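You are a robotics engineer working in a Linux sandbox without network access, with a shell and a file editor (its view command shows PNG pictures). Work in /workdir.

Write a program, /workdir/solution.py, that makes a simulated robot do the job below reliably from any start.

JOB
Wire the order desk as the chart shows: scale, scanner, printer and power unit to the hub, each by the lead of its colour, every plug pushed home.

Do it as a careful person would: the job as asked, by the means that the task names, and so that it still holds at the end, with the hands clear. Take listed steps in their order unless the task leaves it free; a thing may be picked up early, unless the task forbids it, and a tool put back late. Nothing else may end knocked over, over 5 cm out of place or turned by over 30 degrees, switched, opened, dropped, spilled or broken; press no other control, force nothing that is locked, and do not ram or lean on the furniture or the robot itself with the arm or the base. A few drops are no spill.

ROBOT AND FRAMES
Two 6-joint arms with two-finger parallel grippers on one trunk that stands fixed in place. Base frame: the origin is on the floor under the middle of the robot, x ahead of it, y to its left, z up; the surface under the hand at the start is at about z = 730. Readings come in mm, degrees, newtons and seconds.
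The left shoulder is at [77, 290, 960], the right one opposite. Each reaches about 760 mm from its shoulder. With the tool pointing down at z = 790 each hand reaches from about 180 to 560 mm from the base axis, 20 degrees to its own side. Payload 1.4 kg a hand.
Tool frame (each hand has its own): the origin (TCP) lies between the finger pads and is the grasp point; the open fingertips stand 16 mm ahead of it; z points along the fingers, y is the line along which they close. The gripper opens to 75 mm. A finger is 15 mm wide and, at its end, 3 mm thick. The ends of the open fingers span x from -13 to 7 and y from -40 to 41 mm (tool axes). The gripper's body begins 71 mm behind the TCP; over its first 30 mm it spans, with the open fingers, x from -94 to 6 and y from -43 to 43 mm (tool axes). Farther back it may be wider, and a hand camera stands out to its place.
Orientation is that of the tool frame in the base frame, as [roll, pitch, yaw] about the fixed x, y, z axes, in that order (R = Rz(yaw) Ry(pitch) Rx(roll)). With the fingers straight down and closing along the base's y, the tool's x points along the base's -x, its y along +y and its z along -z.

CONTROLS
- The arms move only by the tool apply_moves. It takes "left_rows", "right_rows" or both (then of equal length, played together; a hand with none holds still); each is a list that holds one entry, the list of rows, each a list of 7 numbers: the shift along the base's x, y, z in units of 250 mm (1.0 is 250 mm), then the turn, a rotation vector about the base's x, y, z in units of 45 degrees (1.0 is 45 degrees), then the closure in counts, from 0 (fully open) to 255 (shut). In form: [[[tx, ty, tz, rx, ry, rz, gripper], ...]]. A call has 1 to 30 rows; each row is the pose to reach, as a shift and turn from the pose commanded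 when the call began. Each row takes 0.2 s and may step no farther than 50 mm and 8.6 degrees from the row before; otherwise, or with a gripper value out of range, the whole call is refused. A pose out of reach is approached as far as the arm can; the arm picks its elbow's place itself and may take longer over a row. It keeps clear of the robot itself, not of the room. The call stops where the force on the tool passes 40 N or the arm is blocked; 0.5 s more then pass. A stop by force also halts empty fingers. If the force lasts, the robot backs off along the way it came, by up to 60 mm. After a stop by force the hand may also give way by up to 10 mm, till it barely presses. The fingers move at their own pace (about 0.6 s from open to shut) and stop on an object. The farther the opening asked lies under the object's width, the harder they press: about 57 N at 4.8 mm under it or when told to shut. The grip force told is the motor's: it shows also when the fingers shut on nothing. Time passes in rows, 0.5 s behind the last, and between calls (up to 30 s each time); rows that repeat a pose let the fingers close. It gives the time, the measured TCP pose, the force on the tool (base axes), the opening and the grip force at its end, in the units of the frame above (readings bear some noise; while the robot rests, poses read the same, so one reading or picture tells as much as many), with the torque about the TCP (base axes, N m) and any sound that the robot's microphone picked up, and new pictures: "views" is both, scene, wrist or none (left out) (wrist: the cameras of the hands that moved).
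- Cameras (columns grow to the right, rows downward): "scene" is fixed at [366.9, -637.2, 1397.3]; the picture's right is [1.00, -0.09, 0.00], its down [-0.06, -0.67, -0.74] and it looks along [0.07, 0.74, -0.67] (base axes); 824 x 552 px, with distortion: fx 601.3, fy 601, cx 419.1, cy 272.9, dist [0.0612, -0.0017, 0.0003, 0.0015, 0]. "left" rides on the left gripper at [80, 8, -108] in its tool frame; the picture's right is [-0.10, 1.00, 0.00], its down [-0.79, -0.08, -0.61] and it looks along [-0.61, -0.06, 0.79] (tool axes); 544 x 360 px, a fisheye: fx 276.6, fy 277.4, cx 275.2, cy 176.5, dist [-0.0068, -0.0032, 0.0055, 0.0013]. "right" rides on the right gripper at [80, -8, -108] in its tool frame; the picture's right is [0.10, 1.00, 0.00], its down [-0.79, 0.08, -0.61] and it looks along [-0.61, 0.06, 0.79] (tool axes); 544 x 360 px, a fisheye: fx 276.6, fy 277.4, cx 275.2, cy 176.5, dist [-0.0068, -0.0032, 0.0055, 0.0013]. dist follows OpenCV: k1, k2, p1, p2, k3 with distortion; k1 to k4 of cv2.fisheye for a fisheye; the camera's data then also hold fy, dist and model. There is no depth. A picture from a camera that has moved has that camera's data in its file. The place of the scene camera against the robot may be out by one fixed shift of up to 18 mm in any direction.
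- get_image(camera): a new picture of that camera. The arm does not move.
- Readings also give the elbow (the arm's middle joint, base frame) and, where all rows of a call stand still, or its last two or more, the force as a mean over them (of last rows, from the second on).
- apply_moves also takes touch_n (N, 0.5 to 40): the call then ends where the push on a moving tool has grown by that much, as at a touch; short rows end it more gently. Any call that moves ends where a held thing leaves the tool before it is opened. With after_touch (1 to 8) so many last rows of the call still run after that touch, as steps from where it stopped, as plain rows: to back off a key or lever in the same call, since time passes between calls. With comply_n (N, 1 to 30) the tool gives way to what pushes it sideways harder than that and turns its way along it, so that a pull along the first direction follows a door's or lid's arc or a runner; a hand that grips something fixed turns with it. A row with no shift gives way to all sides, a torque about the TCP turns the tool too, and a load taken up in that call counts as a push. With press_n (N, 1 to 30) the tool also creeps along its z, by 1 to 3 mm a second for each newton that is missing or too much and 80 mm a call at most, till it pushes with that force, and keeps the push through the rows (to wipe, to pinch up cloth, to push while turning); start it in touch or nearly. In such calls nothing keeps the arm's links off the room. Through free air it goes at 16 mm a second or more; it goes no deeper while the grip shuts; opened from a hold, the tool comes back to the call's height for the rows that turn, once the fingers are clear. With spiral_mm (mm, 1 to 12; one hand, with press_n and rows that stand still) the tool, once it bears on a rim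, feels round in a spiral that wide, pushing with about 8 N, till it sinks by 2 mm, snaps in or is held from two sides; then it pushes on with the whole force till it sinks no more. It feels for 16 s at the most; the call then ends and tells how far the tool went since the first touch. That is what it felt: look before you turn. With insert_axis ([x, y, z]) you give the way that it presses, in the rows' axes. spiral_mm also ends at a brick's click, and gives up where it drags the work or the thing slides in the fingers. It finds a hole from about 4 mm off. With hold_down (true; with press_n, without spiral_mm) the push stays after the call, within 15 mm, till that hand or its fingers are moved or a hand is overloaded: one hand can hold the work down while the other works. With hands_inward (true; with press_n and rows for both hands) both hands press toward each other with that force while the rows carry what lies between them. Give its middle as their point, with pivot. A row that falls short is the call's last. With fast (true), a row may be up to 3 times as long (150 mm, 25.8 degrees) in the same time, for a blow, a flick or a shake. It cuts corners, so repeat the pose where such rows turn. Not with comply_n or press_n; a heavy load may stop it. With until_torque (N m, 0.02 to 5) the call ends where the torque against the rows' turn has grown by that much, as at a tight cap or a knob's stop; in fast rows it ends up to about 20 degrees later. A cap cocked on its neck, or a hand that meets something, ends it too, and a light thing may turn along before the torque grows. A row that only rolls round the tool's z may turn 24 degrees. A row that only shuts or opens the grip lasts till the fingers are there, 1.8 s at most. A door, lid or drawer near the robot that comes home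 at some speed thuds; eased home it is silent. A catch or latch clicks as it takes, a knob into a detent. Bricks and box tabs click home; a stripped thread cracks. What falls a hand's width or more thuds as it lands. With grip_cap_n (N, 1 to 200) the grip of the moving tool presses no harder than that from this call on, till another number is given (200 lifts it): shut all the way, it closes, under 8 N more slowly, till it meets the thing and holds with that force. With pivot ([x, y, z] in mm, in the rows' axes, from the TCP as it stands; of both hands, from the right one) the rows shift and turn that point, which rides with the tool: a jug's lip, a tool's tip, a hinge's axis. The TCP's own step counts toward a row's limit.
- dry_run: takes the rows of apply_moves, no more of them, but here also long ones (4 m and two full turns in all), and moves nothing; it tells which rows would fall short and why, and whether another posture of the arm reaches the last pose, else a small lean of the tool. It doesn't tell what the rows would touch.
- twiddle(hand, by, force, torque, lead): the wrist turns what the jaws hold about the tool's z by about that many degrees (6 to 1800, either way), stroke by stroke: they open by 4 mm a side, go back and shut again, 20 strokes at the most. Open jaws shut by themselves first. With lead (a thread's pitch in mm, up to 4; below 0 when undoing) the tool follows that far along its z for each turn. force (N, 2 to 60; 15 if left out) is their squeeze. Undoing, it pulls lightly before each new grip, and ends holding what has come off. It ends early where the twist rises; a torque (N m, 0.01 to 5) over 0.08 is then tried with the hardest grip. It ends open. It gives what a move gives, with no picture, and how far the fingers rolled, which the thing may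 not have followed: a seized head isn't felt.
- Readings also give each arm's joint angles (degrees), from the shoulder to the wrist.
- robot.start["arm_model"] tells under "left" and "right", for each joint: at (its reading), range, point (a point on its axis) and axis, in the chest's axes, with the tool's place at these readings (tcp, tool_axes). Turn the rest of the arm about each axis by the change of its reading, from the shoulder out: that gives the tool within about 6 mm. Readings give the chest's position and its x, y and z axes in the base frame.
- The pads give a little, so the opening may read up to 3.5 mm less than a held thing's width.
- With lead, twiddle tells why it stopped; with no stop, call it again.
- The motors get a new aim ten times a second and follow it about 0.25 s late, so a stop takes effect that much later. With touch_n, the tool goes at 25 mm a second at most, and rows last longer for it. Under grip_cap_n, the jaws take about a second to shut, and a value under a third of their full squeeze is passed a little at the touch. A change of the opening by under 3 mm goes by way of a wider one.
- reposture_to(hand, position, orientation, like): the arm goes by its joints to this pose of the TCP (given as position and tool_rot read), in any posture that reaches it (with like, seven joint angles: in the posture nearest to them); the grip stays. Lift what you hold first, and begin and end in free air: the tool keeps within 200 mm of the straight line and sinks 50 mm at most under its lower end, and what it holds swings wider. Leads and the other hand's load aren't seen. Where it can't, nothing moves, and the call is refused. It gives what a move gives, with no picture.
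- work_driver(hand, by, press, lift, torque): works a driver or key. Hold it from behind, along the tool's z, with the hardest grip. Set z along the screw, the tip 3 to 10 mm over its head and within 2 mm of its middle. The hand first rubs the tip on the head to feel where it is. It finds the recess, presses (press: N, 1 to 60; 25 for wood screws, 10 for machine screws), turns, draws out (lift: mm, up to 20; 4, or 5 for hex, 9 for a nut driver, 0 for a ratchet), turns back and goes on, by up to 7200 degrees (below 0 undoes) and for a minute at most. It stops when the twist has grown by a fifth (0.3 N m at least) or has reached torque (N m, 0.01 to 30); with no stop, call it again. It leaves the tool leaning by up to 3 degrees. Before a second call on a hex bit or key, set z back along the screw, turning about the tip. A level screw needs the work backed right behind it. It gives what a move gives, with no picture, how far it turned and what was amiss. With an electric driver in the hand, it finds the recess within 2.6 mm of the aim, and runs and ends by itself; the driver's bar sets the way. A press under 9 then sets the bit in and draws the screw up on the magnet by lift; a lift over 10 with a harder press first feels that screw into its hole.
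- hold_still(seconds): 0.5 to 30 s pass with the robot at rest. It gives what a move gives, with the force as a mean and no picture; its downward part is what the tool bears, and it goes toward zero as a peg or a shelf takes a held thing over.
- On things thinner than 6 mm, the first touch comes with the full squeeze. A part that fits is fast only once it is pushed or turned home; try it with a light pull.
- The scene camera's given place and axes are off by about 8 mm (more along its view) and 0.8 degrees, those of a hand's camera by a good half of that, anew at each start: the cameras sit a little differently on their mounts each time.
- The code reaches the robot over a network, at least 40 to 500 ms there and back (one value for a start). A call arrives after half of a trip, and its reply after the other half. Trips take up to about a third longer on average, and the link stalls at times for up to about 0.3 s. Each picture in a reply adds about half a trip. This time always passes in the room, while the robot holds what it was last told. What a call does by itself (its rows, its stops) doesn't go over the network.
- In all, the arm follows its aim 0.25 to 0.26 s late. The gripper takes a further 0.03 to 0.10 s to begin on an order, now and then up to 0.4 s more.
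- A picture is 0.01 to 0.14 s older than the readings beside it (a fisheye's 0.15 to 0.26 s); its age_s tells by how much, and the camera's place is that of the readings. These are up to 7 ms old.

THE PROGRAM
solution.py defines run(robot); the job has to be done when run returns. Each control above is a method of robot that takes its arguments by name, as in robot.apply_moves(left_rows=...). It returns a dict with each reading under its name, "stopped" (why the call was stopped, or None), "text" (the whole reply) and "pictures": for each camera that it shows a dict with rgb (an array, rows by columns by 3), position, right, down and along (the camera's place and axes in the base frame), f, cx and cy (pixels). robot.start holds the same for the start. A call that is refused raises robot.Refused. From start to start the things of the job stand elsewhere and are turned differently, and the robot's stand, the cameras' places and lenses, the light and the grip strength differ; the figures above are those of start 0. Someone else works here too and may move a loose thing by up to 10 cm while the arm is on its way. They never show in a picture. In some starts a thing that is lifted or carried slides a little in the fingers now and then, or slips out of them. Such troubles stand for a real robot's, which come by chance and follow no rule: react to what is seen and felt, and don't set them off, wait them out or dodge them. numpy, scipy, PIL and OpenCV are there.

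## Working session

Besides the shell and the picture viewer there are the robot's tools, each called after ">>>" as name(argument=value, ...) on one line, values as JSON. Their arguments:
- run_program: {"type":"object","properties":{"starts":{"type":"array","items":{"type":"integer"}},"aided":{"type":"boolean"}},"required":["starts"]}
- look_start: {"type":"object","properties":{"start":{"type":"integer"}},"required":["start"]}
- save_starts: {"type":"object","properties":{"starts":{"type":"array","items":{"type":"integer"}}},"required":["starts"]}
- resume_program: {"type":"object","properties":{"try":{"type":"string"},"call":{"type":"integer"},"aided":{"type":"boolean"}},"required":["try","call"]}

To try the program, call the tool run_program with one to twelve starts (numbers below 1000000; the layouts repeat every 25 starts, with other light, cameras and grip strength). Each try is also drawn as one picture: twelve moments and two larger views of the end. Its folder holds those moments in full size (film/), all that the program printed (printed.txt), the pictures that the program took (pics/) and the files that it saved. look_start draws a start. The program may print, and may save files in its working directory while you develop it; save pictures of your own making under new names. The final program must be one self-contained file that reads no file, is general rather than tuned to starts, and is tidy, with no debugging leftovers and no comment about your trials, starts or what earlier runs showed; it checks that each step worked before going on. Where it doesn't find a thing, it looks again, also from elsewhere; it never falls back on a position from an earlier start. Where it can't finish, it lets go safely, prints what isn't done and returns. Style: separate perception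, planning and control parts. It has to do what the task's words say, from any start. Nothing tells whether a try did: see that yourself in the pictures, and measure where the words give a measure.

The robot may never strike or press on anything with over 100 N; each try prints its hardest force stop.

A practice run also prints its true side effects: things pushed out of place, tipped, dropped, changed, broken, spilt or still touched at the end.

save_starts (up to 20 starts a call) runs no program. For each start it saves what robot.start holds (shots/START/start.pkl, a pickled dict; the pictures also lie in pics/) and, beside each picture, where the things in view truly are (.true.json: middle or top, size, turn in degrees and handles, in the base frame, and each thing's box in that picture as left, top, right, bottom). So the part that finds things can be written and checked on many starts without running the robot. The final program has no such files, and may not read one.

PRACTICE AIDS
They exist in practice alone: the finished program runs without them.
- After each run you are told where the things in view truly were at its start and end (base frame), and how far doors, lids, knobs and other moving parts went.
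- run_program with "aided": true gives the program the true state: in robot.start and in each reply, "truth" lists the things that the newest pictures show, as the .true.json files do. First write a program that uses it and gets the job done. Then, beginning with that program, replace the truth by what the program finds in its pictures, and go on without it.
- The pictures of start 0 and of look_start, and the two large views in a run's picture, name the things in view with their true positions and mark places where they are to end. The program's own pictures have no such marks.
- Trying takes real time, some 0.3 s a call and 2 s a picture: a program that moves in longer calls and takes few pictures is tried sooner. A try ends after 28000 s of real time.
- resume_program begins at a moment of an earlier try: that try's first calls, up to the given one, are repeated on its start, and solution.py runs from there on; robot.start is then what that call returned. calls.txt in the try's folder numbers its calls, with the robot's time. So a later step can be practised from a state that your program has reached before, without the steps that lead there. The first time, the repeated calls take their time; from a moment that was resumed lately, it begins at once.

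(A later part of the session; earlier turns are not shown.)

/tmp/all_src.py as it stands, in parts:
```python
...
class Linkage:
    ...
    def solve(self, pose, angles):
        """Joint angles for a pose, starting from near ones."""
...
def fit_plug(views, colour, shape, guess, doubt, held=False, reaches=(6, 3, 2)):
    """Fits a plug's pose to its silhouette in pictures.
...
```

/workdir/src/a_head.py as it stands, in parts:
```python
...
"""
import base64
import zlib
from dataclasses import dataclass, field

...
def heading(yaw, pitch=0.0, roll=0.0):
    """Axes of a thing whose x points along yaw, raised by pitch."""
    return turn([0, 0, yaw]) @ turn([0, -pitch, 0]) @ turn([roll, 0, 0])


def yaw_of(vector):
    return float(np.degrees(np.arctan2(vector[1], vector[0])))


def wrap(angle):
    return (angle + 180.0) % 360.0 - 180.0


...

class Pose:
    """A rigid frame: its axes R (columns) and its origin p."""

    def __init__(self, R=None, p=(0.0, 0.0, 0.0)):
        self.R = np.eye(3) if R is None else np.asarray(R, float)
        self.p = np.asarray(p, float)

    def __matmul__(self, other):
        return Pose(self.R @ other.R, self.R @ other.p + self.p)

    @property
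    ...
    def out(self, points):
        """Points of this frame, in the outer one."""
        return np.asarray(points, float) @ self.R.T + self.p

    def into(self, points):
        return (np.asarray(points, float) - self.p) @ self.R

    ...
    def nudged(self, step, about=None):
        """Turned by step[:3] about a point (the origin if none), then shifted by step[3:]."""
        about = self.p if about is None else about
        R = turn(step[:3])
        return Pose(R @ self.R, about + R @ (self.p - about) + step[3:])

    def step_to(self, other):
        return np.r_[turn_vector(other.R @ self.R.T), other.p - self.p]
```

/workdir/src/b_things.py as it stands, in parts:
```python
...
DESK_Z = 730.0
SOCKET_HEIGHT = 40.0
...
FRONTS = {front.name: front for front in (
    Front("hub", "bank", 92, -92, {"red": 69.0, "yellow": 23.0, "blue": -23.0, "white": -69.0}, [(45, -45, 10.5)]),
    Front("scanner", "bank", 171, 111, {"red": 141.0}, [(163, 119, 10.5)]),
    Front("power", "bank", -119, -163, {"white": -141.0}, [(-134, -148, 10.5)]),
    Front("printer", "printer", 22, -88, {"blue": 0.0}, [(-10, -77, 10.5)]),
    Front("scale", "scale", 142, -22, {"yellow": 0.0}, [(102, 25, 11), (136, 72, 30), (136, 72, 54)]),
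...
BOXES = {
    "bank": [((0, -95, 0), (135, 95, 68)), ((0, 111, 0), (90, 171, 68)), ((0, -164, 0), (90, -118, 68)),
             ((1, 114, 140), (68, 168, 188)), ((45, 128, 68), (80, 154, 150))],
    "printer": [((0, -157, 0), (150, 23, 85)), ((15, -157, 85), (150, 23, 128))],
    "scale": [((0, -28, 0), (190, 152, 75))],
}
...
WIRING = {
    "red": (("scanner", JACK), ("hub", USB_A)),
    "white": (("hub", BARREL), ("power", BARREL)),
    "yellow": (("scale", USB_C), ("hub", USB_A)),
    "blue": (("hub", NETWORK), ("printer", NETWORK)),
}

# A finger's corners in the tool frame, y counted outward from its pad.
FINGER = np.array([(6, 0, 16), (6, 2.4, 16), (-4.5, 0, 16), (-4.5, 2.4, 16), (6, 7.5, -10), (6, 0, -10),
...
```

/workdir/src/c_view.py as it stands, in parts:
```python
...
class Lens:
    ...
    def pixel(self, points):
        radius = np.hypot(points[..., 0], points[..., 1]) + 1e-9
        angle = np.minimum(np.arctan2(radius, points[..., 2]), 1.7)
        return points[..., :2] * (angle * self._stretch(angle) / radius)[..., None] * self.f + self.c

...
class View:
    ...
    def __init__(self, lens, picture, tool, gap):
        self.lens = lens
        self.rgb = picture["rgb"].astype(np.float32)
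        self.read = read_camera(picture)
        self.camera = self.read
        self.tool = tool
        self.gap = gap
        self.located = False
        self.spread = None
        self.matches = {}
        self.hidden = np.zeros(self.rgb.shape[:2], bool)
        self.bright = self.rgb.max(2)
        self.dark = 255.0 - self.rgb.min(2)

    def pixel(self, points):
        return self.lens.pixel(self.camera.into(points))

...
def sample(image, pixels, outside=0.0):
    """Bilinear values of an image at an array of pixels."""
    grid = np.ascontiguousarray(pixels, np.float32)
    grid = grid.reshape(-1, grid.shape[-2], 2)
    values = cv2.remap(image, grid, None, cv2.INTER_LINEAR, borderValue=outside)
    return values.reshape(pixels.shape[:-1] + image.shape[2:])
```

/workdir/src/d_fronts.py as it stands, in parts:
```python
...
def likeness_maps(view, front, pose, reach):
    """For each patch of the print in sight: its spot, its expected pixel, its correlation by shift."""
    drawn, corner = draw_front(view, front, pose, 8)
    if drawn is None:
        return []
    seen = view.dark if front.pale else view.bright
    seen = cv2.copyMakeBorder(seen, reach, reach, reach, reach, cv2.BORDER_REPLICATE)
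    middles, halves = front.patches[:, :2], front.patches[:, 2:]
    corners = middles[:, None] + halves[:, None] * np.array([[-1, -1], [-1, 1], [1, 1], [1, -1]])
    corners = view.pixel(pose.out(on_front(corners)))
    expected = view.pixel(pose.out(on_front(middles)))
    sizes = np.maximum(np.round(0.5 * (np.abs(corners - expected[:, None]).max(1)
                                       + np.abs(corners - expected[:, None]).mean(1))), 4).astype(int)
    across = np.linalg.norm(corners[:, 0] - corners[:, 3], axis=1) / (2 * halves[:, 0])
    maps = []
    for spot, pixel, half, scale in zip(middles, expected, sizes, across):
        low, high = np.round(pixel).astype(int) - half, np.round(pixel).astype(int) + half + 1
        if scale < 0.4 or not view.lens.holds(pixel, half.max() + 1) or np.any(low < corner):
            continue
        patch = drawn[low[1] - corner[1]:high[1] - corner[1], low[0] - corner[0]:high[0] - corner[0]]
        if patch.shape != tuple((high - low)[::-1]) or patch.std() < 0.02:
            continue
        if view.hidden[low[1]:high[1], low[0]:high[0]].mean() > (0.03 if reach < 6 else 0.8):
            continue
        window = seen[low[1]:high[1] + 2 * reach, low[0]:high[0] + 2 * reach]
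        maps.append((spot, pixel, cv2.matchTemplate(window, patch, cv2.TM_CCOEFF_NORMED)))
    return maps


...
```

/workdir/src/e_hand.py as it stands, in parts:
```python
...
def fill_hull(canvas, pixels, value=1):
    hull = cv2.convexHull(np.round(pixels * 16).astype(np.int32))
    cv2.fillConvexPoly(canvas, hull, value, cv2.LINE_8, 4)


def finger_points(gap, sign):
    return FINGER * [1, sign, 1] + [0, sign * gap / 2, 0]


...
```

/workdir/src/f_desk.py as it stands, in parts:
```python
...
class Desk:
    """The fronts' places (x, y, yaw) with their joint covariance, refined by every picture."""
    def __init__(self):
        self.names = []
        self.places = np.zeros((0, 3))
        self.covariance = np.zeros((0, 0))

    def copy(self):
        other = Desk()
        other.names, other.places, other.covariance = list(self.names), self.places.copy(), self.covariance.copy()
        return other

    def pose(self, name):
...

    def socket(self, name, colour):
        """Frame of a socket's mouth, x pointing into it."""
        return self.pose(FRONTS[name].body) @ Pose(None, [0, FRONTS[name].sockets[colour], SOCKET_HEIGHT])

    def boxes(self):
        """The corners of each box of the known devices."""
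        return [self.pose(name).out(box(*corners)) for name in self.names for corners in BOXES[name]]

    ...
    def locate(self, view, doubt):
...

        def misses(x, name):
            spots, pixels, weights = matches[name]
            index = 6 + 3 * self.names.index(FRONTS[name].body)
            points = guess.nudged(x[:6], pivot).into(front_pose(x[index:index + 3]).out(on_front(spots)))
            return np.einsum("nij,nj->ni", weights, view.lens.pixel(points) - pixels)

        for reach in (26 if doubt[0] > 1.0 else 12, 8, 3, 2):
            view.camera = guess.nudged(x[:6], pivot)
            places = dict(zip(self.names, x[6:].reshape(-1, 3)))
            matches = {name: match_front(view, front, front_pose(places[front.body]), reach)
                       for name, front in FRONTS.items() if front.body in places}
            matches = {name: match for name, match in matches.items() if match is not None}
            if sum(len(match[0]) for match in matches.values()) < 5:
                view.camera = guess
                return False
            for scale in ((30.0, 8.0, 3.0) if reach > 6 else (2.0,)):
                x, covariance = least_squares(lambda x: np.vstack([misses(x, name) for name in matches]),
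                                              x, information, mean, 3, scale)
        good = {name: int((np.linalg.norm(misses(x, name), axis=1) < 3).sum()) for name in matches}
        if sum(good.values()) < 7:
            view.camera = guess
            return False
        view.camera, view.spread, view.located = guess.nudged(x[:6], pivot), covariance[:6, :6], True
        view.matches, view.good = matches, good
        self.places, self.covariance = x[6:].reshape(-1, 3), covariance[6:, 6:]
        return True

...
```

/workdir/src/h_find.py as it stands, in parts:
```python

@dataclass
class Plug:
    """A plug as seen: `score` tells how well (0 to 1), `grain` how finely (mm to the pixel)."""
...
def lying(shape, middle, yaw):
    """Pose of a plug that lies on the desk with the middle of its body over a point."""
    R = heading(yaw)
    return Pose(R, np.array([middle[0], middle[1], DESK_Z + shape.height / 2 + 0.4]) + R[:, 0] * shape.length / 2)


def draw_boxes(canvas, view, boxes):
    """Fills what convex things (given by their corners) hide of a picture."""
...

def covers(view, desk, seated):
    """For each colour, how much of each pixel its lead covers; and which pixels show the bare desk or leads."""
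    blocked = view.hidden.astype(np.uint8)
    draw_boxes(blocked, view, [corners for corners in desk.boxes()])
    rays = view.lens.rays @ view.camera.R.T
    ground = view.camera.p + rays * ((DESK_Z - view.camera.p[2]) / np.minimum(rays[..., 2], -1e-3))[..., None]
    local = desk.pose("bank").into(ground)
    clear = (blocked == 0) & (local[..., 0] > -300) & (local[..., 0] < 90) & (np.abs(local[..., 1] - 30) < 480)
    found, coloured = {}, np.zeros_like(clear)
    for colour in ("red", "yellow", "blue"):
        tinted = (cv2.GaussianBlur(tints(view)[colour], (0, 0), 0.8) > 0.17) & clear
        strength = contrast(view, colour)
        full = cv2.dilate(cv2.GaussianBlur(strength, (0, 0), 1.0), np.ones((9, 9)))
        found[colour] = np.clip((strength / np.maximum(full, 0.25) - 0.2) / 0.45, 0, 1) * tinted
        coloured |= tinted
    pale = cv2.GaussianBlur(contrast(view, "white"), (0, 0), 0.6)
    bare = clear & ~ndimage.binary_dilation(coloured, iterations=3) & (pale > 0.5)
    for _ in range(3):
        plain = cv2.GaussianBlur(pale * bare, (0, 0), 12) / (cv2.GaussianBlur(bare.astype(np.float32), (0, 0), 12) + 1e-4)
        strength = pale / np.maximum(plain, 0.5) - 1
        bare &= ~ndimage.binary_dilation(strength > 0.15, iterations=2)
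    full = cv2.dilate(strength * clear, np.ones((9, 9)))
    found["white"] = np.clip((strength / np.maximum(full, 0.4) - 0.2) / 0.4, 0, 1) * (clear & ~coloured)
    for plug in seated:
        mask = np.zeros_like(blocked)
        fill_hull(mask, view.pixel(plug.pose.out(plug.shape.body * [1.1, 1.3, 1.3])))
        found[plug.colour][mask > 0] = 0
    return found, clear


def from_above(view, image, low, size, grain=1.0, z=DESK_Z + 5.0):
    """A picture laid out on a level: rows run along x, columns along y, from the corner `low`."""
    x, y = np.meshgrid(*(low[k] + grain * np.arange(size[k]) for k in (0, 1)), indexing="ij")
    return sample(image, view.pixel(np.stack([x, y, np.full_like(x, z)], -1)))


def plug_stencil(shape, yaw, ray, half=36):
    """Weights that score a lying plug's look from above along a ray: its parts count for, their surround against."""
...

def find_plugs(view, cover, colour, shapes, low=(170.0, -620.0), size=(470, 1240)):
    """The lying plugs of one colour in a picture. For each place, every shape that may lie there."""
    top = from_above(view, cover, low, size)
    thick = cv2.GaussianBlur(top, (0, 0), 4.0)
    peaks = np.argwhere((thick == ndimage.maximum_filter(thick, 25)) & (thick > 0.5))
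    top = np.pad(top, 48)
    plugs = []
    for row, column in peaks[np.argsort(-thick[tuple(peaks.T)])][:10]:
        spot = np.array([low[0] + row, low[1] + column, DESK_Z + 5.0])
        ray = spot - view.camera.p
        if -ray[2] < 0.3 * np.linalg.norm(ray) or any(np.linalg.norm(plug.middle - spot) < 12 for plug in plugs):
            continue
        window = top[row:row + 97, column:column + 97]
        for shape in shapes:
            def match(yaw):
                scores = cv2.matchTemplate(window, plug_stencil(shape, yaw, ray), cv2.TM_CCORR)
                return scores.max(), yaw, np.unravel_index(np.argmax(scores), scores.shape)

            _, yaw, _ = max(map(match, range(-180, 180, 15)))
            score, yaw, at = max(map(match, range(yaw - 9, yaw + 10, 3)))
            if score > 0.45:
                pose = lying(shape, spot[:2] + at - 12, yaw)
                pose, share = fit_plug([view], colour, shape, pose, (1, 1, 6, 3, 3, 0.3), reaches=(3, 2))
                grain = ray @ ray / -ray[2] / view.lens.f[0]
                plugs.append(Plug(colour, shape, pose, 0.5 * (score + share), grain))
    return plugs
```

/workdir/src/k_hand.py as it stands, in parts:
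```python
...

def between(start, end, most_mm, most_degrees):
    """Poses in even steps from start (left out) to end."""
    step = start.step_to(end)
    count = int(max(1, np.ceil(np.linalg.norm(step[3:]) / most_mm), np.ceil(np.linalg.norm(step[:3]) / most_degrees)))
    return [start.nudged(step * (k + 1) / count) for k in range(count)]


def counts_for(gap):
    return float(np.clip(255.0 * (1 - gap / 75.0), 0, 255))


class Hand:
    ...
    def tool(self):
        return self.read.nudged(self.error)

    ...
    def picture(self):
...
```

```bash
cd /workdir; ls runs; for r in 009 010; do grep -v '^  #' runs/${r}_start0/log.txt | cut -c1-150 | head -75; done
```

```text
003_start0
004_start0
005_start15
005_start2
005_start7
006_start0
006_start14
007_start0
008_start0
009_start0
010_start0
011_start0
011_start1
011_start10
011_start12
011_start17
011_start23
011_start3
011_start4
012_start0
012_start1
012_start2
012_start3
012_start4
012_start5
012_start6
012_start7
[[-148.  173.]
 [ -88.  118.]
 [   2.  175.]
 [ -88.   88.]
 [   2.  178.]
 [-118.  118.]]
[array([ 0.31,  0.02, -0.36, -0.19, -5.03,  3.34]), array([ 0.2 ,  0.02, -0.18, -0.21, -5.  ,  3.55])]
ff [ 0.29  0.    0.12 -1.88  3.59 -1.57] [ 0.17  0.22 -0.9   0.59 -0.16  0.2 ] [ 0.05  0.07 -0.27  0.18 -0.05  0.06]
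ff [ 0.14  0.2  -0.12 -1.48  1.03 -0.74] [ 0.02  0.12 -0.32  0.01  0.08  0.13] [ 0.06  0.1  -0.36  0.18 -0.02  0.1 ]
ff [ 0.07  0.1   0.01 -1.58  0.56 -1.22] [-0.06  0.03 -0.37  0.2  -0.05 -0.06] [ 0.04  0.11 -0.48  0.24 -0.04  0.08]
ff [ 0.   -0.11  0.04  0.52  0.37 -0.83] [ 0.05 -0.15 -0.05  0.31 -0.04  0.05] [ 0.05  0.07 -0.49  0.33 -0.05  0.09]
ff [-0.23  0.08  0.24  0.02  0.67 -2.18] [ 0.13 -0.27 -0.14  0.38  0.12 -0.25] [ 0.09 -0.01 -0.53  0.44 -0.02  0.02]
ff [-0.36 -0.22 -0.29  2.22 -1.18  1.71] [0.15 0.03 0.26 0.19 0.41 0.26] [ 0.14 -0.   -0.46  0.5   0.11  0.1 ]
ff [-0.    0.09 -0.06 -0.18  0.01  0.39] [ 0.02  0.08  0.04 -0.18  0.09  0.03] [ 0.14  0.02 -0.45  0.45  0.14  0.11]
ff [-0.   -0.01  0.24  0.42 -0.65  0.45] [-0.08 -0.08  0.31 -0.33 -0.2  -0.28] [ 0.12 -0.01 -0.35  0.35  0.07  0.02]
ff [ 0.29  0.1   0.02 -1.18  0.36  1.16] [-0.12  0.27 -0.03 -0.5  -0.23 -0.  ] [ 0.08  0.08 -0.36  0.2   0.01  0.02]
ff [-0.36 -0.12  0.01  1.02 -1.01  1.51] [ 0.05  0.12  0.14  0.01  0.21 -0.12] [ 0.1   0.11 -0.32  0.2   0.07 -0.01]
ff [-0.07 -0.01  0.08 -0.68 -0.13  0.28] [-0.06  0.13 -0.16  0.02 -0.04 -0.15] [ 0.08  0.15 -0.37  0.21  0.06 -0.06]
ff [-0.   -0.01  0.14  0.02  0.45 -1.61] [ 0.03 -0.22 -0.08  0.27 -0.07 -0.1 ] [ 0.09  0.08 -0.39  0.29  0.04 -0.09]
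ff [ 0.29  0.1   0.12  0.72  0.25 -3.13] [-0.   -0.66  0.34  0.08 -0.22  0.02] [ 0.09 -0.11 -0.29  0.31 -0.03 -0.08]
ff [ 0.14  0.1  -0.32  0.32  0.1  -0.92] [ 0.07 -0.18  0.1   0.06  0.18  0.37] [ 0.11 -0.17 -0.26  0.33  0.03  0.03]
dither [ 0.15 -0.1  -0.12 -0.18 -0.5   1.18] [-0.12  0.16  0.03 -0.14 -0.15  0.12] [ 0.07 -0.12 -0.25  0.29 -0.02  0.06]
dither [-0.   -0.01 -0.06  0.62 -0.61  0.88] [-0.01  0.01  0.25 -0.24  0.02  0.04] [ 0.07 -0.12 -0.17  0.22 -0.01  0.08]
dither [-0.14 -0.11  0.11 -0.88 -0.41  1.36] [-0.11  0.32 -0.25  0.02 -0.09 -0.23] [ 0.03 -0.02 -0.25  0.22 -0.04  0.01]
dither [-0.08  0.09 -0.02 -0.18  0.03 -0.71] [ 0.04 -0.07 -0.03  0.07  0.13 -0.02] [ 0.04 -0.04 -0.26  0.24  0.   -0.  ]
dither [ 0.08 -0.1   0.11  0.02 -0.36  0.13] [-0.11 -0.03  0.06 -0.02 -0.23 -0.11] [ 0.01 -0.05 -0.24  0.24 -0.07 -0.03]
dither [-0.14 -0.11  0.11  0.02 -0.77  1.59] [-0.09  0.21  0.03 -0.15 -0.07 -0.2 ] [-0.01  0.01 -0.23  0.19 -0.09 -0.09]
dither [ 0.08 -0.1  -0.19 -0.08 -1.14 -0.72] [-0.15 -0.18  0.04  0.23 -0.07  0.11] [-0.06 -0.04 -0.22  0.26 -0.11 -0.06]
dither [ 0.07  0.1  -0.19  0.12 -0.06  0.69] [ 0.03  0.07  0.13 -0.25  0.13  0.19] [-0.05 -0.02 -0.18  0.18 -0.07 -0.  ]
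dither [ 0.   -0.11  0.14  0.82 -0.2   0.26] [-0.01 -0.09  0.18 -0.04 -0.14 -0.09] [-0.05 -0.05 -0.13  0.17 -0.12 -0.03]
dither [-0.07 -0.01  0.08 -0.08 -0.34 -0.14] [-0.04 -0.03  0.01  0.02 -0.03 -0.14] [-0.06 -0.06 -0.13  0.18 -0.12 -0.07]
dither [ 0.07  0.2  -0.09 -0.28 -1.18 -0.58] [-0.13 -0.19  0.32 -0.35  0.02 -0.07] [-0.1  -0.12 -0.03  0.07 -0.12 -0.09]
dither [ 0.07  0.1   0.01 -0.68  0.03 -0.82] [-0.05 -0.07 -0.05 -0.02 -0.04 -0.05] [-0.12 -0.14 -0.04  0.07 -0.13 -0.11]
dither [ 0.07 -0.    0.11 -0.18  1.88  0.68] [ 0.17  0.26 -0.27  0.01 -0.02  0.09] [-0.07 -0.06 -0.13  0.07 -0.14 -0.08]
dither [-0.08  0.09 -0.12 -0.08  0.28 -2.14] [ 0.09 -0.27 -0.13  0.41  0.22  0.11] [-0.04 -0.14 -0.17  0.19 -0.07 -0.05]
slowff [ 0.   -0.11 -0.26  0.72 -1.12  0.55] [-0.05 -0.06  0.19  0.03  0.07  0.21] [-0.06 -0.16 -0.11  0.2  -0.05  0.02]
slowff [-0.08  0.09  0.08  0.92  0.61  1.2 ] [ 0.18  0.11  0.22 -0.36  0.15  0.01] [-0.   -0.12 -0.04  0.09 -0.    0.02]
slowff [-0.22 -0.12  0.14  1.52 -0.21  1.06] [ 0.11 -0.    0.24 -0.06  0.08 -0.1 ] [ 0.03 -0.12  0.03  0.08  0.02 -0.01]
slowff [ 0.14  0.2   0.18 -0.78  0.86 -0.92] [ 0.01 -0.05 -0.03 -0.21 -0.11 -0.14] [ 0.03 -0.14  0.02  0.01 -0.01 -0.05]
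slowff [-0.07 -0.01  0.08  1.02 -0.55  1.52] [ 0.03  0.07  0.35 -0.4   0.01 -0.08] [ 0.04 -0.12  0.13 -0.11 -0.01 -0.08]
slowff [-0.01  0.09  0.24 -0.88  0.77 -1.49] [ 0.   -0.09 -0.21  0.14 -0.1  -0.24] [ 0.04 -0.15  0.06 -0.06 -0.04 -0.15]
slowff [ 0.22  0.   -0.05 -0.38  0.04 -0.12] [-0.08 -0.01  0.01 -0.08 -0.16  0.09] [ 0.02 -0.15  0.07 -0.09 -0.09 -0.12]
slowff [ 0.15 -0.1  -0.02  0.52  0.05  0.06] [-0.02 -0.07  0.1   0.02 -0.14  0.12] [ 0.01 -0.17  0.09 -0.08 -0.13 -0.09]
slowff [-0.14 -0.11 -0.09  1.52 -1.12 -0.13] [ 0.03 -0.25  0.32  0.12  0.12  0.06] [ 0.02 -0.25  0.19 -0.05 -0.1  -0.07]
slowff [-0.    0.09 -0.06 -0.88  0.21 -1.34] [-0.01 -0.08 -0.21  0.22  0.07 -0.  ] [ 0.01 -0.27  0.13  0.02 -0.08 -0.07]
slowff [-0.   -0.01  0.04 -0.18 -0.46  0.18] [-0.08  0.01  0.05 -0.09 -0.08 -0.1 ] [-0.01 -0.27  0.14 -0.01 -0.1  -0.1 ]
slowff [ 0.15 -0.    0.08 -0.48  1.15 -0.56] [ 0.04  0.03 -0.22  0.13 -0.12  0.05] [ 0.   -0.26  0.08  0.03 -0.13 -0.09]
slowff [-0.08  0.09 -0.12  0.32 -0.15  0.18] [ 0.07 -0.01  0.11 -0.1   0.21  0.09] [ 0.03 -0.26  0.11  0.   -0.07 -0.06]
slowff [ 0.08 -0.1   0.01 -0.78  0.45  0.5 ] [-0.06  0.21 -0.3   0.14 -0.14  0.02] [ 0.01 -0.2   0.02  0.05 -0.11 -0.05]
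F [1, 0, 0] [ 1.27 -1.85 -0.35] [0.01, 0.06, -0.03] moved [-0.07 -0.1   0.03  0.   -0.4   0.9 ] lag [-0.23  0.01 -0.26 -1.03  0.36 -0.06] pred [-0.4  
F [2, 0, 0] [-1.24 -0.01 -0.72] [0.02, 0.04, 0.07] moved [ 0.  -0.1  0.1  0.5  0.2  0.9] lag [-0.34 -0.14 -0.38 -2.16  0.72 -0.02] pred [-0.23 -0.4  -
F [4, 0, 0] [-5.65 -0.01  0.16] [-0.03, -0.03, 0.02] moved [-0.14 -0.3   0.26  1.1   0.7   1.2 ] lag [-0.63 -0.28 -1.01 -3.93  1.49 -0.1 ] pred [-1.02
F [6, 0, 0] [-5.84  0.89 -2.04] [0.0, 0.19, -0.02] moved [-0.06 -0.4   0.33  1.6   0.5   2.  ] lag [-1.03 -0.5  -1.27 -6.17  2.15 -0.1 ] pred [-0.75 -
F [8, 0, 0] [-6.99  0.09  0.35] [0.0, 0.09, -0.01] moved [-0.13 -0.5   0.46  2.1   1.    2.  ] lag [-1.32 -0.71 -1.79 -8.1   2.93 -0.15] pred [-1.23 -
F [10, 0, 0] [-8.44 -0.37 -0.72] [0.0, 0.11, -0.01] moved [-0.13 -0.6   0.46  2.6   1.5   2.  ] lag [ -1.62  -0.92  -2.3  -10.01   3.74  -0.05] pred [
err [ 1.26  1.42 -1.31  0.55  4.06 -5.02]
F [10, 1.5, 0] [-9.76 -1.53  0.67] [-0.05, 0.01, -0.01] moved [-0.12 -0.7   0.66  2.6   2.1   1.8 ] lag [-2.12 -0.78 -2.24 -8.8   4.99 -0.51] pred [-2
F [10, -1.5, 0] [-9.49  1.88  0.56] [0.0, 0.03, 0.07] moved [-0.34 -0.81  0.46  2.5   0.8   2.1 ] lag [ -1.17  -0.95  -2.78 -10.61   2.35   0.21] pred
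F [10, 0, 1.5] [-9.24  0.28 -2.08] [0.0, 0.07, 0.01] moved [-0.26 -0.81  0.63  3.    1.7   2.5 ] lag [ -1.59  -1.38  -2.82 -10.8    4.01  -0.16] pred 
F [10, 0, -1.5] [-8.75 -0.22  1.58] [0.01, 0.02, 0.03] moved [-0.27 -0.71  0.53  2.5   1.6   1.7 ] lag [-1.61 -0.32 -2.19 -8.61  3.41 -0.13] pred [-1.
F [13, 0, 0] [-13.03   1.3   -1.15] [-0.01, 0.12, 0.02] moved [-0.33 -0.91  0.66  3.4   2.    2.6 ] lag [ -2.08  -1.12  -3.22 -12.68   4.9   -0.13] pr
F [16, 0, 0] [-16.73   1.2   -0.42] [-0.02, 0.09, 0.03] moved [-0.33 -1.01  0.96  4.3   2.5   2.9 ] lag [ -2.58  -1.51  -3.71 -15.92   5.92  -0.3 ] pr
F [20, 0, 0] [-20.2    0.97  -1.25] [-0.02, 0.07, -0.04] moved [ 0.48  1.61  0.47 -4.3   6.8  -3.8 ] lag [-0.01  0.2  -0.02 -0.05  0.11  0.05] pred [ 
err [ 1.04  0.87 -1.07  2.4   4.6  -3.14]
F [10, 0, 0] [-11.86   1.31   1.37] [-0.03, 0.06, 0.05] moved [ 0.84 -0.97  1.25  2.9   6.1   0.5 ] lag [-1.57 -1.01 -2.65 -9.78  2.5  -0.01] pred [ -
err [ 1.29  1.59 -1.43 -0.05  3.98 -5.34]
F [3, 0, 0] [-5.34  1.58  0.44] [-0.03, 0.02, 0.03] moved [ 1.04 -0.67  0.75  0.9   4.8  -0.6 ] lag [-0.5  -0.3  -1.16 -2.61 -0.19  0.22] pred [-0.41 
F [0, 0, 0] [-1.4   0.74  0.56] [0.05, 0.02, 0.02] moved [ 1.04 -0.57  0.65  0.1   4.1  -0.9 ] lag [-0.05  0.02 -0.52  0.47 -1.37  0.17] pred [ 0.    
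left False [0. 0. 0. 0. 0. 0.]
left {'hub': 34, 'scanner': 10, 'scale': 19} [-0.51  0.02  0.06 -0.08 -0.07  0.69] 2
right {'scanner': 3, 'power': 5, 'scale': 2} [-1.47  0.46  1.7   3.49 -1.07 -0.67]
right {'hub': 18, 'power': 9} [-0.75  1.99  1.64  5.84  0.3  -1.16] 2
['bank', 'scale'] [[536.77  50.56   0.23]
 [588.97 261.07  13.8 ]]
===== red USB-A hub
{'hub': 13, 'scanner': 13, 'power': 9, 'scale': 9} [ 1.13  0.24 -3.21  0.28  4.06 -2.53]
plug [440.7   91.17 735.32] yaw -13.0 pitch 0.0 roll -0.0 0.9583333333333334
down [-0.35  0.48  0.36]
in grip [439.15  91.18 735.69] yaw -13.2 pitch -0.1 roll -0.0 0.9791666666666666 gap 15.5
held [-5.14 -0.18 20.47] [-8.31  0.   22.16] [0.01 0.48 0.12]
   check {'hub': 27, 'scanner': 12, 'power': 9, 'printer': 13, 'scale': 22} err [ 1.08  0.72 -2.92 -0.1   4.71 -2.46] slip [-0.95 -0.04  0.33] [ 0.09 
   TIP [-47.11  -1.02  -2.85] shoulder [-57.11  -0.94  -2.8 ] yaw -0.4 pitch -0.3 roll -0.1
   check {'hub': 31, 'scanner': 13, 'power': 9, 'printer': 5, 'scale': 15} err [ 0.99  0.81 -3.11 -0.9   4.01 -2.18] slip [ 0.42 -0.25 -0.08] [-0.01 -
   TIP [-7.76  0.62 -1.92] shoulder [-17.76   0.73  -1.9 ] yaw -0.6 pitch -0.1 roll 0.1
peck [-2.32  0.62 -1.  ] [-6.6  2.7  4.7]
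   back [-6.1   0.19 -1.11]
peck [-2.14  0.96 -0.34] [-2.9  0.8  2.7]
   back [-5.42 -0.17 -1.96]
peck [-2.22  0.28 -1.19] [-4.9  1.3  2.7]
   back [-6.48 -0.31 -2.4 ]
peck [-0.96  0.05  1.14] [-4.5  0.2  3.1]
   back [-3.77 -2.31  2.03]
peck [-1.26  0.    1.25] [-3.9  1.   2.4]
   back [-2.83 -1.93  1.88]
peck [-0.66  0.04  1.05] [-4.   0.1  2.8]
   back [-1.65 -1.88  1.77]
peck [-0.84  0.06  1.29] [-3.5  0.   2.3]
   back [-1.85 -2.58  1.98]
peck [-0.67 -0.3   1.14] [-3.5  1.5  2.2]
   back [-1.85 -2.78  1.68]
peck [-0.64 -0.2   1.19] [-3.5  0.7  2.7]
   back [-1.69 -2.64  1.78]
peck [-0.71 -0.35  1.05] [-5.1  0.9  2.8]
   back [-1.67 -2.67  1.77]
   check {'hub': 33, 'scanner': 13, 'power': 9, 'printer': 2, 'scale': 17} err [ 1.11  0.84 -2.95 -0.05  5.6  -2.76] slip [ 0.06  0.14 -0.17] [1.   1.
   TIP [-0.61 -0.41  0.71] shoulder [-10.61  -0.48   0.86] yaw 0.4 pitch -0.8 roll 0.6
push 1 [0.33 1.6  0.99] yaw -0.1 pitch -0.2 roll 0.1 [-3.2  0.1  2.2]
push 2 [0.75 1.38 1.13] yaw 0.2 pitch -0.1 roll 0.4 [-4.8  1.4  2.2]
push 3 [1.25 1.78 1.44] yaw 0.2 pitch -0.1 roll 0.4 [-5.4  0.5  0.9]
push 4 [1.93 2.38 1.99] yaw 0.0 pitch -0.2 roll 0.4 [-3.4 -0.6  0.9]
push 5 [2.85 1.72 2.14] yaw 0.3 pitch -0.0 roll 0.3 [-3.7 -0.2  0.9]
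push 6 [3.73 2.37 1.99] yaw 0.2 pitch -0.2 roll 0.4 [-8.1  0.7  1.1]
push 7 [4.26 2.31 2.24] yaw 0.3 pitch -0.1 roll 0.4 [-9.2  1.4  2.1]
push 8 [4.26 2.61 2.33] yaw 0.3 pitch -0.1 roll 0.4 [-9.4  1.6  0.9]
push 10 [5.8  2.85 2.73] yaw 0.4 pitch 0.1 roll 0.4 [-11.    0.7   2.5]
push 12 [10.12  3.01  3.61] yaw 0.6 pitch 0.8 roll 0.5 [-13.3   2.2  -1. ]
push 14 [10.76  3.61  3.47] yaw 0.2 pitch 0.4 roll 0.7 [-17.2   2.1   3.4]
push 16 [11.6   3.71  3.93] yaw 0.3 pitch 0.1 roll 0.7 [-18.7   1.9   0.5]
   check {'hub': 33, 'scanner': 13, 'power': 9, 'printer': 1, 'scale': 15} err [ 1.11  1.69 -3.68 -4.49  2.26 -5.09] slip [-0.02  0.28 -0.  ] [0.63 1.
   TIP [ 6.19 -0.34  0.95] shoulder [-3.81 -0.35  1.32] yaw 0.1 pitch -2.1 roll 1.3
relaxed [ 2.68 -1.74 -1.69] [ 0.  -0.9  1.9]
   check {'hub': 34, 'scanner': 13, 'power': 9, 'printer': 2, 'scale': 14} err [ 1.02  0.93 -3.16 -0.9   3.6  -2.59] slip [ 0.05  0.1  -0.04] [0.52 1.
   TIP [ 6.23 -0.58  0.87] shoulder [-3.76 -0.49  1.26] yaw -0.5 pitch -2.2 roll 1.3
['bank', 'scale', 'printer'] [[ 536.72   49.75    0.27]
 [ 588.8   259.78   14.17]
 [ 553.6  -173.51   -5.86]]
===== blue network printer
{'hub': 11, 'power': 9, 'printer': 10} [-1.14  1.86  1.46  3.13 -0.81 -2.89]
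plug [ 449.43 -285.85  736.44] yaw -9.8 pitch -0.1 roll -0.1 0.9795918367346939
down [ 0.08 -0.65  0.8 ]
in grip [ 447.59 -288.01  736.76] yaw -11.8 pitch -0.3 roll -0.1 0.5208333333333334 gap 14.1
held [-4.6  -0.96 20.29] [-8.94  0.   21.45] [ 0.04  0.39 -1.97]
   check {'hub': 32, 'power': 9, 'printer': 6} err [-1.84  1.88  1.24  2.99 -4.87 -4.  ] slip [0.08 0.15 2.05] [ 0.04 -1.97  0.63] share 0.75
   TIP [-46.76  -4.18  -1.09] shoulder [-60.75  -4.35  -1.55] yaw 0.7 pitch 1.9 roll -0.6
   check {'hub': 18, 'power': 9, 'printer': 9} err [-1.68  1.93  1.55  1.97 -2.48 -4.14] slip [-0.12  0.01 -0.33] [ 0.14  0.96 -0.04] share 0.62
   TIP [-8.12  0.52 -1.76] shoulder [-22.12   0.36  -1.46] yaw 0.6 pitch -1.2 roll 0.2
peck [-0.66 -1.13 -2.08] [-2.1 -0.7  1.3]
   back [-5.97  1.3   0.17]
peck [-0.22 -0.72 -2.13] [-1.6  0.3  2. ]
   back [-4.7  -0.33  1.34]
peck [ 0.94 -1.15 -0.06] [-1.7  0.8  0.1]
   back [-4.62 -0.12  0.14]
peck [-0.31 -0.74 -1.93] [-2.   0.6  2.1]
```

```bash
cd /workdir; python - <<'E'
s=open('/workdir/src/b_things.py').read()
s=s.replace('''# A finger's corners''','''
@dataclass(frozen=True)
class Port:
    device: str
    colour: str
    shape: Shape

    def __str__(self):
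        return f"the {self.colour} lead's plug in the {self.device}"


PORTS = [Port(device, colour, shape) for colour, ends in WIRING.items() for device, shape in ends]

# A socket's mouth stands out of its front by so much, and a plug that is home rests against it.
RIM = 2.8

# A finger's corners''')
s+='''

def hand_points(gap):
    """Points on the edges of the fingers, of the gripper's plate and of the camera, in the tool frame."""
    half = gap / 2
    edges = [[(6, half + 25, -66), (6, half + 7, -10), (6, half + 2.4, 16), (-5, half + 2.4, 16), (-40, half + 14, -22),
              (-60, half + 22, -36), (-96, 36, -48), (-96, 0, -48)],
             [(-96, 0, -70), (-96, 42, -70), (3, 42, -70), (3, 42, -83), (-96, 42, -83), (-96, 0, -100)],
             [(75, 22, -100), (105, 22, -112), (90, 22, -138)]]
    points = np.vstack([np.linspace(a, b, int(np.linalg.norm(np.subtract(a, b)) / 8) + 2)
                        for edge in edges for a, b in zip(edge, edge[1:])])
    return np.vstack([points, points * [1, -1, 1]])
'''
open('/workdir/src/b_things.py','w').write(s)

s=open('/workdir/src/c_view.py').read()
s=s.replace('''        self.matches = {}
        self.hidden = np.zeros(self.rgb.shape[:2], bool)
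''','''        self.good = {}
        self.hidden = self.covered = np.zeros(self.rgb.shape[:2], bool)
''')
open('/workdir/src/c_view.py','w').write(s)
s=open('/workdir/src/d_fronts.py').read()
s=s.replace("if view.hidden[low[1]","if view.covered[low[1]")
open('/workdir/src/d_fronts.py','w').write(s)

s=open('/workdir/src/f_desk.py').read()
s=s.replace('''        self.covariance = np.zeros((0, 0))

    def copy(self):
        other = Desk()
''','''        self.covariance = np.zeros((0, 0))
        self.seated = set()

    def copy(self):
        other = Desk()
        other.seated = self.seated
''')
s=s.replace('''    def socket(self, name, colour):
        """Frame of a socket's mouth, x pointing into it."""
        return self.pose(FRONTS[name].body) @ Pose(None, [0, FRONTS[name].sockets[colour], SOCKET_HEIGHT])
''','''    def knows(self, port):
        return FRONTS[port.device].body in self.names

    def socket(self, port):
        """Frame of a socket's mouth, x pointing into it; also the pose of a plug that is home in it."""
        front = FRONTS[port.device]
        return self.pose(front.body) @ Pose(None, [-RIM, front.sockets[port.colour], SOCKET_HEIGHT])

    def clearance(self, points):
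        """The least distance from points to the devices; below zero within one."""
        least = np.inf
        for name in self.names:
            local = self.pose(name).into(points)
            for low, high in BOXES[name]:
                beyond = np.maximum(low - local, local - high)
                least = min(least, (np.linalg.norm(np.maximum(beyond, 0), axis=1) + np.minimum(beyond.max(1), 0)).min())
        return least

    def mask_seated(self, view):
        canvas = np.zeros(view.hidden.shape, np.uint8)
        for port in filter(self.knows, self.seated):
            draw_plug(canvas, view, port.shape, self.socket(port))
        view.covered = view.hidden | (canvas > 0)
''')
s=s.replace('''            view.camera = guess.nudged(x[:6], pivot)
            places =''','''            view.camera = guess.nudged(x[:6], pivot)
            self.mask_seated(view)
            places =''')
s=s.replace("view.matches, view.good = matches, good","view.good = good")
open('/workdir/src/f_desk.py','w').write(s)

s=open('/workdir/src/e_hand.py').read()
s=s.replace('''def finger_points(''','''def draw_plug(canvas, view, shape, pose):
    for points in (np.vstack([shape.body, (shape.tip, 0, 0)]), np.vstack([shape.boot, shape.tail])):
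        fill_hull(canvas, view.pixel(pose.out(points)))


def finger_points(''')
open('/workdir/src/e_hand.py','w').write(s)

s=open('/workdir/src/h_find.py').read()
s=s.replace('''def covers(view, desk, seated):''','''def covers(view, desk):''')
s=s.replace("draw_boxes(blocked, view, [corners for corners in desk.boxes()])","draw_boxes(blocked, view, desk.boxes())")
s=s.replace('''    for plug in seated:
        mask = np.zeros_like(blocked)
        fill_hull(mask, view.pixel(plug.pose.out(plug.shape.body * [1.1, 1.3, 1.3])))
        found[plug.colour][mask > 0] = 0
    return found, clear
''','''    for port in filter(desk.knows, desk.seated):
        mask = np.zeros_like(blocked)
        fill_hull(mask, view.pixel(desk.socket(port).out(port.shape.body * [1.1, 1.3, 1.3])))
        found[port.colour][mask > 0] = 0
    return {colour: cover.astype(np.float32) for colour, cover in found.items()}, clear
''')
a=s.index('def find_plugs')
s=s[:a]+'''def find_plugs(view, cover, colour, shapes):
    """The lying plugs of one colour in a picture. For each place, every shape that may lie there."""
    low = view.camera.p[:2] - 400
    top = from_above(view, cover, low, (800, 800))
    thick = cv2.GaussianBlur(top, (0, 0), 4.0)
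    peaks = np.argwhere((thick == cv2.dilate(thick, np.ones((25, 25)))) & (thick > 0.5))
    top = np.pad(top, 48)
    plugs, tried = [], []
    for row, column in peaks[np.argsort(-thick[tuple(peaks.T)])]:
        spot = np.array([low[0] + row, low[1] + column, DESK_Z + 5.0])
        ray = spot - view.camera.p
        grain = ray @ ray / -ray[2] / view.lens.f[0]
        if grain > 2.3 or len(tried) > 7 or any(np.linalg.norm(other - spot) < 10 for other in tried):
            continue
        tried.append(spot)
        window = top[row:row + 97, column:column + 97]
        for shape in shapes:
            def match(yaw):
                scores = cv2.matchTemplate(window, plug_stencil(shape, yaw, ray), cv2.TM_CCORR)
                return scores.max(), yaw, np.unravel_index(np.argmax(scores), scores.shape)

            _, yaw, _ = max(map(match, range(-180, 180, 15)))
            score, yaw, at = max(map(match, range(yaw - 9, yaw + 10, 3)))
            if score > 0.45:
                pose = lying(shape, spot[:2] + at - 12, yaw)
                pose, share = fit_plug([view], colour, shape, pose, (3, 1.5, 6, 3, 3, 0.3), reaches=(3, 2))
                plugs.append(Plug(colour, shape, pose, 0.5 * (score + share), grain))
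    return [plug for plug in plugs if plug.score > 0.55]


class Sighting:
    """What one picture shows of the leads that lie on the desk."""

    def __init__(self, view, desk, colours=tuple(WIRING)):
        self.view = view
        self.covers, self.clear = covers(view, desk)
        self.plugs = []
        for colour in colours:
            shapes = {port.shape for port in PORTS if port.colour == colour and port not in desk.seated}
            self.plugs += find_plugs(view, self.covers[colour], colour, shapes) if shapes else []


def loose_plugs(sightings, ports):
    """The plugs for these ports, as {port: plug}. Of two like plugs the left one is for the left port."""
    chosen = {}
    for colour in WIRING:
        wanted = [port for port in ports if port.colour == colour]
        seen = [plug for sighting in sightings for plug in sighting.plugs if plug.colour == colour]
        options = [[None] + [plug for plug in seen if plug.shape is port.shape] for port in wanted]
        best, pick = 0.0, ()
        for plugs in itertools.product(*options):
            found = [plug for plug in plugs if plug is not None]
            if len(found) == 2 and np.linalg.norm(found[0].middle - found[1].middle) < 18:
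                continue
            merit = sum(plug.score - 0.08 * plug.grain - 0.4 for plug in found)
            if merit > best:
                best, pick = merit, plugs
        if len(pick) == 2 and wanted[0].shape is wanted[1].shape and None not in pick:
            pick = sorted(pick, key=lambda plug: -plug.middle[1])
        chosen.update({port: plug for port, plug in zip(wanted, pick) if plug is not None})
    return chosen


def lead_at(sightings, points, plug):
    """How much of a lead, other than this plug, lies at each of some points (0 to 1; 0.2 where unseen)."""
    amount = np.full(len(points), 0.2)
    for sighting in sorted(sightings, key=lambda sighting: -np.linalg.norm(sighting.view.camera.p - points[0])):
        view = sighting.view
        pixels = view.pixel(points)[None]
        own = np.zeros(view.hidden.shape, np.uint8)
        draw_plug(own, view, plug.shape, plug.pose)
        own = cv2.dilate(own, np.ones((5, 5), np.uint8))
        cover = sum(cover * (1 - own if colour == plug.colour else 1) for colour, cover in sighting.covers.items())
        seen = sample(sighting.clear.astype(np.float32), pixels)[0] > 0.9
        amount[seen] = np.minimum(sample(cover, pixels)[0], 1)[seen]
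    return amount
'''
s=s.replace('''@dataclass
class Plug''','''@dataclass(eq=False)
class Plug''')
open('/workdir/src/h_find.py','w').write(s)
s=open('/workdir/src/a_head.py').read()
s=s.replace("import base64\n","import base64\nimport itertools\n").replace("dataclass, field","dataclass")
s=s.replace('''

class Pose:''','''

def pitch_of(vector):
    return float(np.degrees(np.arctan2(vector[2], np.hypot(vector[0], vector[1]))))


class Pose:''')
open('/workdir/src/a_head.py','w').write(s)
E
cat > src/i_plan.py <<'E'


# ======================================================================================
# Planning
# ======================================================================================

FINGERS_DOWN = np.diag([-1.0, 1.0, -1.0])
FINGER_ROOM = 12.0
TRAVEL_Z = DESK_Z + 80.0
NEAREST_CAMERA_X = 184.0


def facing(point, yaw, tilt):
    """Tool pose with the fingers swung forward from straight down by `tilt`, the camera behind them."""
    return Pose(heading(yaw, tilt) @ FINGERS_DOWN, point)


def grip_on(shape, tilt, back):
    """The tool's pose in a plug's frame: `back` behind its shoulder, the fingertips level with its underside."""
    lowest = 6 * np.sin(np.radians(tilt)) + 16 * np.cos(np.radians(tilt))
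    return facing([-back, 0, lowest - shape.height / 2 - 0.4], 0, tilt)


def level(plug):
    """The pose that a plug would have lying flat on the desk where it is."""
    return lying(plug.shape, plug.middle, yaw_of(plug.pose.R[:, 0]))


@dataclass
class Step:
    """Take a plug with one hand, then plug it in; or, where a spot is given, lay it down there."""
    port: Port
    plug: Plug
    side: str
    grip: Pose
    cost: float
    spot: Pose = None

    @property
    def key(self):
        return self.port, self.side, self.spot is None


class Planner:
    def __init__(self, desk, linkages):
        self.desk, self.linkages = desk, linkages

    def room(self, tool, gap):
        return self.desk.clearance(tool.out(hand_points(gap)))

    def strain(self, side, tool):
        """From 0 for a pose that an arm takes with ease to 1 at a joint's end; infinite out of reach."""
        linkage = self.linkages[side]
        angles = linkage.solve(tool, linkage.at)
        spare = np.minimum(angles - linkage.range[:, 0], linkage.range[:, 1] - angles).min()
        if (spare < 6 or np.abs(linkage.pose(angles).step_to(tool)).max() > 0.5
                or tool.out([80, 0, -108])[0] < NEAREST_CAMERA_X):
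            return np.inf
        return max(0.0, 1 - spare / 35)

    def route(self, start, goal, gap, carried=0.0):
        """Waypoints to a goal: up, across clear of the devices and of the plugs in them, and down."""
        points = np.vstack([hand_points(gap), goal.into(goal.p + [carried, 0, -11])])
        for back in range(0, 160, 10):
            ends = [Pose(pose.R, [min(pose.p[0], max(start.p[0], goal.p[0]) - back), pose.p[1], max(pose.p[2], TRAVEL_Z)])
                    for pose in (start, goal)]
            if all(self.desk.clearance(pose.out(points)) > 16 for pose in [ends[0]] + between(*ends, 15, 10)):
                break
        rise = Pose(start.R, [start.p[0] - min(start.p[0] - ends[0].p[0], 25), *ends[0].p[1:]])
        return [rise, *ends, goal]

    def grips_for(self, port):
        """Grips with which a plug can go home, each with a cost for how near the hand comes to a device."""
        grips = []
        for tilt, back in ((42, 23), (46, 25), (50, 27)):
            grip = grip_on(port.shape, tilt, back)
            room = self.room(self.desk.socket(port) @ grip, port.shape.width + 4)
            grips.append((grip, max(0.0, 4 - room) + 0.05 * (tilt - 42)))
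        least = min(cost for _, cost in grips)
        return [(grip, cost - least) for grip, cost in grips if cost < least + 1.5]

    def clutter(self, sightings, plug, grip):
        """A cost for the leads that lie where the fingertips come down, or across the plug."""
        half = plug.shape.width / 2
        foot = grip.out([6, 0, 16])[0]
        beside = [(foot + x, sign * (half + y), 2.5 - plug.shape.height / 2) for sign in (-1, 1)
                  for x in np.arange(-7, 11, 2.0) for y in np.arange(1, FINGER_ROOM / 2 + 5, 1.5)]
        across = [(x, y, plug.shape.height / 2 + 2) for x in np.arange(-30, 4, 2.0) for y in (-3, 0, 3)]
        amount = lead_at(sightings, level(plug).out(beside + across), plug)
        return 25 * amount[:len(beside)].mean() + 20 * amount[len(beside):].mean()

    def in_the_way(self, port, plugs):
        """How much the lead that hangs from this port would lie over other leads' loose plugs."""
        socket = self.desk.socket(port)
        offsets = [socket.into(plug.middle) for plug in plugs.values() if plug.colour != port.colour]
        return sum(np.exp(-(y / 30) ** 2) * np.clip(2 + x / 80, 0, 1) for x, y, _ in offsets)

    def spot_for(self, sightings, plug, port, side, grip):
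        """A free place in front of a port where a plug can be laid down in line with it, or None."""
        socket, best = self.desk.socket(port), (np.inf, None)
        next_grip = self.grips_for(port)[0][0]
        for back, aside in itertools.product((60, 80, 100), (0, -25, 25, -50, 50, -75, 75)):
            spot = lying(plug.shape, socket.out([-back, aside, 0]), yaw_of(socket.R[:, 0]))
            patch = [(x, y, -3) for x in range(-45, 16, 3) for y in range(-18, 19, 3)]
            cost = 20 * lead_at(sightings, spot.out(patch), plug).mean() + abs(aside) / 100 + abs(back - 80) / 100
            if cost < best[0] and self.room(spot @ grip, 30) > 6:
                cost += self.strain(side, spot @ grip) + min(self.strain(other, spot @ next_grip) for other in self.linkages)
                best = min(best, (cost, spot), key=lambda entry: entry[0])
        return best[1]

    def steps(self, sightings, plugs, failures):
        """What can be done next, the most promising first."""
        steps = []
        middle = self.desk.pose("bank").p[1] / 2
        for port, plug in plugs.items():
            if not self.desk.knows(port):
                continue
            socket, pose = self.desk.socket(port), level(plug)
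            cost = (1.5 * self.in_the_way(port, plugs) + abs(wrap(yaw_of(pose.R[:, 0]) - yaw_of(socket.R[:, 0]))) / 60
                    + 4 * max(0.0, 0.8 - plug.score) - any(other.colour == port.colour for other in self.desk.seated))
            for side, sign in (("left", 1), ("right", -1)):
                far = max(0.0, sign * (middle - socket.p[1])) / 60
                grips = [(grip, extra + far + 2 * self.strain(side, socket @ grip), False) for grip, extra in self.grips_for(port)]
                grips += [(grip_on(plug.shape, tilt, back), 4.0 + abs(tilt - 20) / 40, True)
                          for tilt, back in ((-10, 6), (5, 9), (20, 14), (35, 19))]
                for grip, extra, relay in grips:
                    extra += 2 * self.strain(side, pose @ grip)
                    if np.isfinite(extra) and self.room(pose @ grip, plug.shape.width + FINGER_ROOM) > 4:
                        step = Step(port, plug, side, grip, cost + extra + self.clutter(sightings, plug, grip), pose if relay else None)
                        step.cost += 2.5 * failures[step.key]
                        steps.append(step)
        for step in sorted(steps, key=lambda step: step.cost):
            if step.spot is not None:
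                step.spot = self.spot_for(sightings, step.plug, step.port, step.side, step.grip)
                if step.spot is None:
                    continue
            yield step


class Search:
    """Where across a socket's mouth the way in may be, after the places that were tried in vain."""

    def __init__(self):
        line = np.arange(-6, 6.01, 0.2)
        self.places = np.stack(np.meshgrid(line, line, indexing="ij"), -1)
        distance = np.linalg.norm(self.places / [0.8, 1.0], axis=-1)
        self.belief = np.exp(-0.5 * distance ** 2) + 0.02 * np.exp(-0.5 * (distance / 2.2) ** 2)

    def _catch(self, place):
        return 0.85 / (1 + (np.linalg.norm(self.places - place, axis=-1) / 0.85) ** 6)

    def best(self):
        return self.places[np.unravel_index(np.argmax(cv2.GaussianBlur(self.belief, (0, 0), 3.0)), self.belief.shape)]

    def promise(self, place):
        """The chance at a place, against that at the best one."""
        return (self.belief * self._catch(place)).sum() / (self.belief * self._catch(self.best())).sum()

    def rule_out(self, place):
        self.belief *= 1 - self._catch(place)
E
python - <<'E'
s=open('/workdir/src/i_plan.py').read()
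k=open('/workdir/src/k_hand.py').read()
a=k.index('def between');b=k.index('def counts_for')
fn=k[a:b];k=k[:a]+k[b:]
open('/workdir/src/k_hand.py','w').write(k)
h=open('/workdir/src/a_head.py').read()
open('/workdir/src/a_head.py','w').write(h+'\n\n'+fn.rstrip()+'\n')
E
grep -n "sound\|heard\|snap" -o runs/010_start0/log.txt | head -3; python - <<'E'
import pickle
o=pickle.load(open('/workdir/runs/011_start0/all.pkl','rb'))
print([k for k in o[1] if k!='truth']);print(o[1]['text'][:700])
E
grep "snap" /workdir/runs/010_start0/log.txt | cut -c1-250
```

```text
99:heard
99:snap
203:heard
['stopped', 'text', 'time_s', 'left_position', 'left_tool_rot', 'left_contact_force', 'left_moment', 'left_finger_gap', 'left_grip_force', 'left_joint angles', 'left_elbow', 'right_position', 'right_tool_rot', 'right_contact_force', 'right_moment', 'right_finger_gap', 'right_grip_force', 'right_joint angles', 'right_elbow', "left joints allow a turn about the tool's z of", 'chest position', 'chest axes', 'pictures']
time_s: 1.6
left_position: [288.8, 149.1, 880.1]
left_tool_rot: [179.9, 0.1, 179.9]
left_contact_force: [1.0, -0.2, 0.8]
left_moment: [0.05, 0.02, 0.01]
left_finger_gap: 75.1
left_grip_force: 0.0
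left_joint angles: [29.0, 12.9, 0.0, 113.5, 53.7, 90.1, 29.0]
left_elbow: [129.0, 261.9, 1216.9]
right_position: [311.8, -116.9, 974.6]
right_tool_rot: [179.6, 0.0, -179.8]
right_contact_force: [-0.3, -0.4, 0.0]
right_moment: [-0.04, 0.01, -0.01]
right_finger_gap: 75.1
right_grip_force: 0.0
right_joint angles: [31.6, 16.5, 0.0, 86.8, 76.5, 89.7, 31.4]
right_elbow: [141.0, -249.9, 1213.1]
left joints allow a turn about the tool's z of: [150.0, -90.0]
chest position: [-0.0, 0.0, 960.1]
chest axes: [[1
  #52 t=78 l 3 {} [519.2, 115.6, 787.6] F [-13.3, 2.2, -1.0] gap 15.5 ['heard: snap']
  #104 t=154 r 3 {} [535.3, -171.1, 787.1] F [-12.5, 1.3, 0.8] gap 13.7 ['heard: snap']
```

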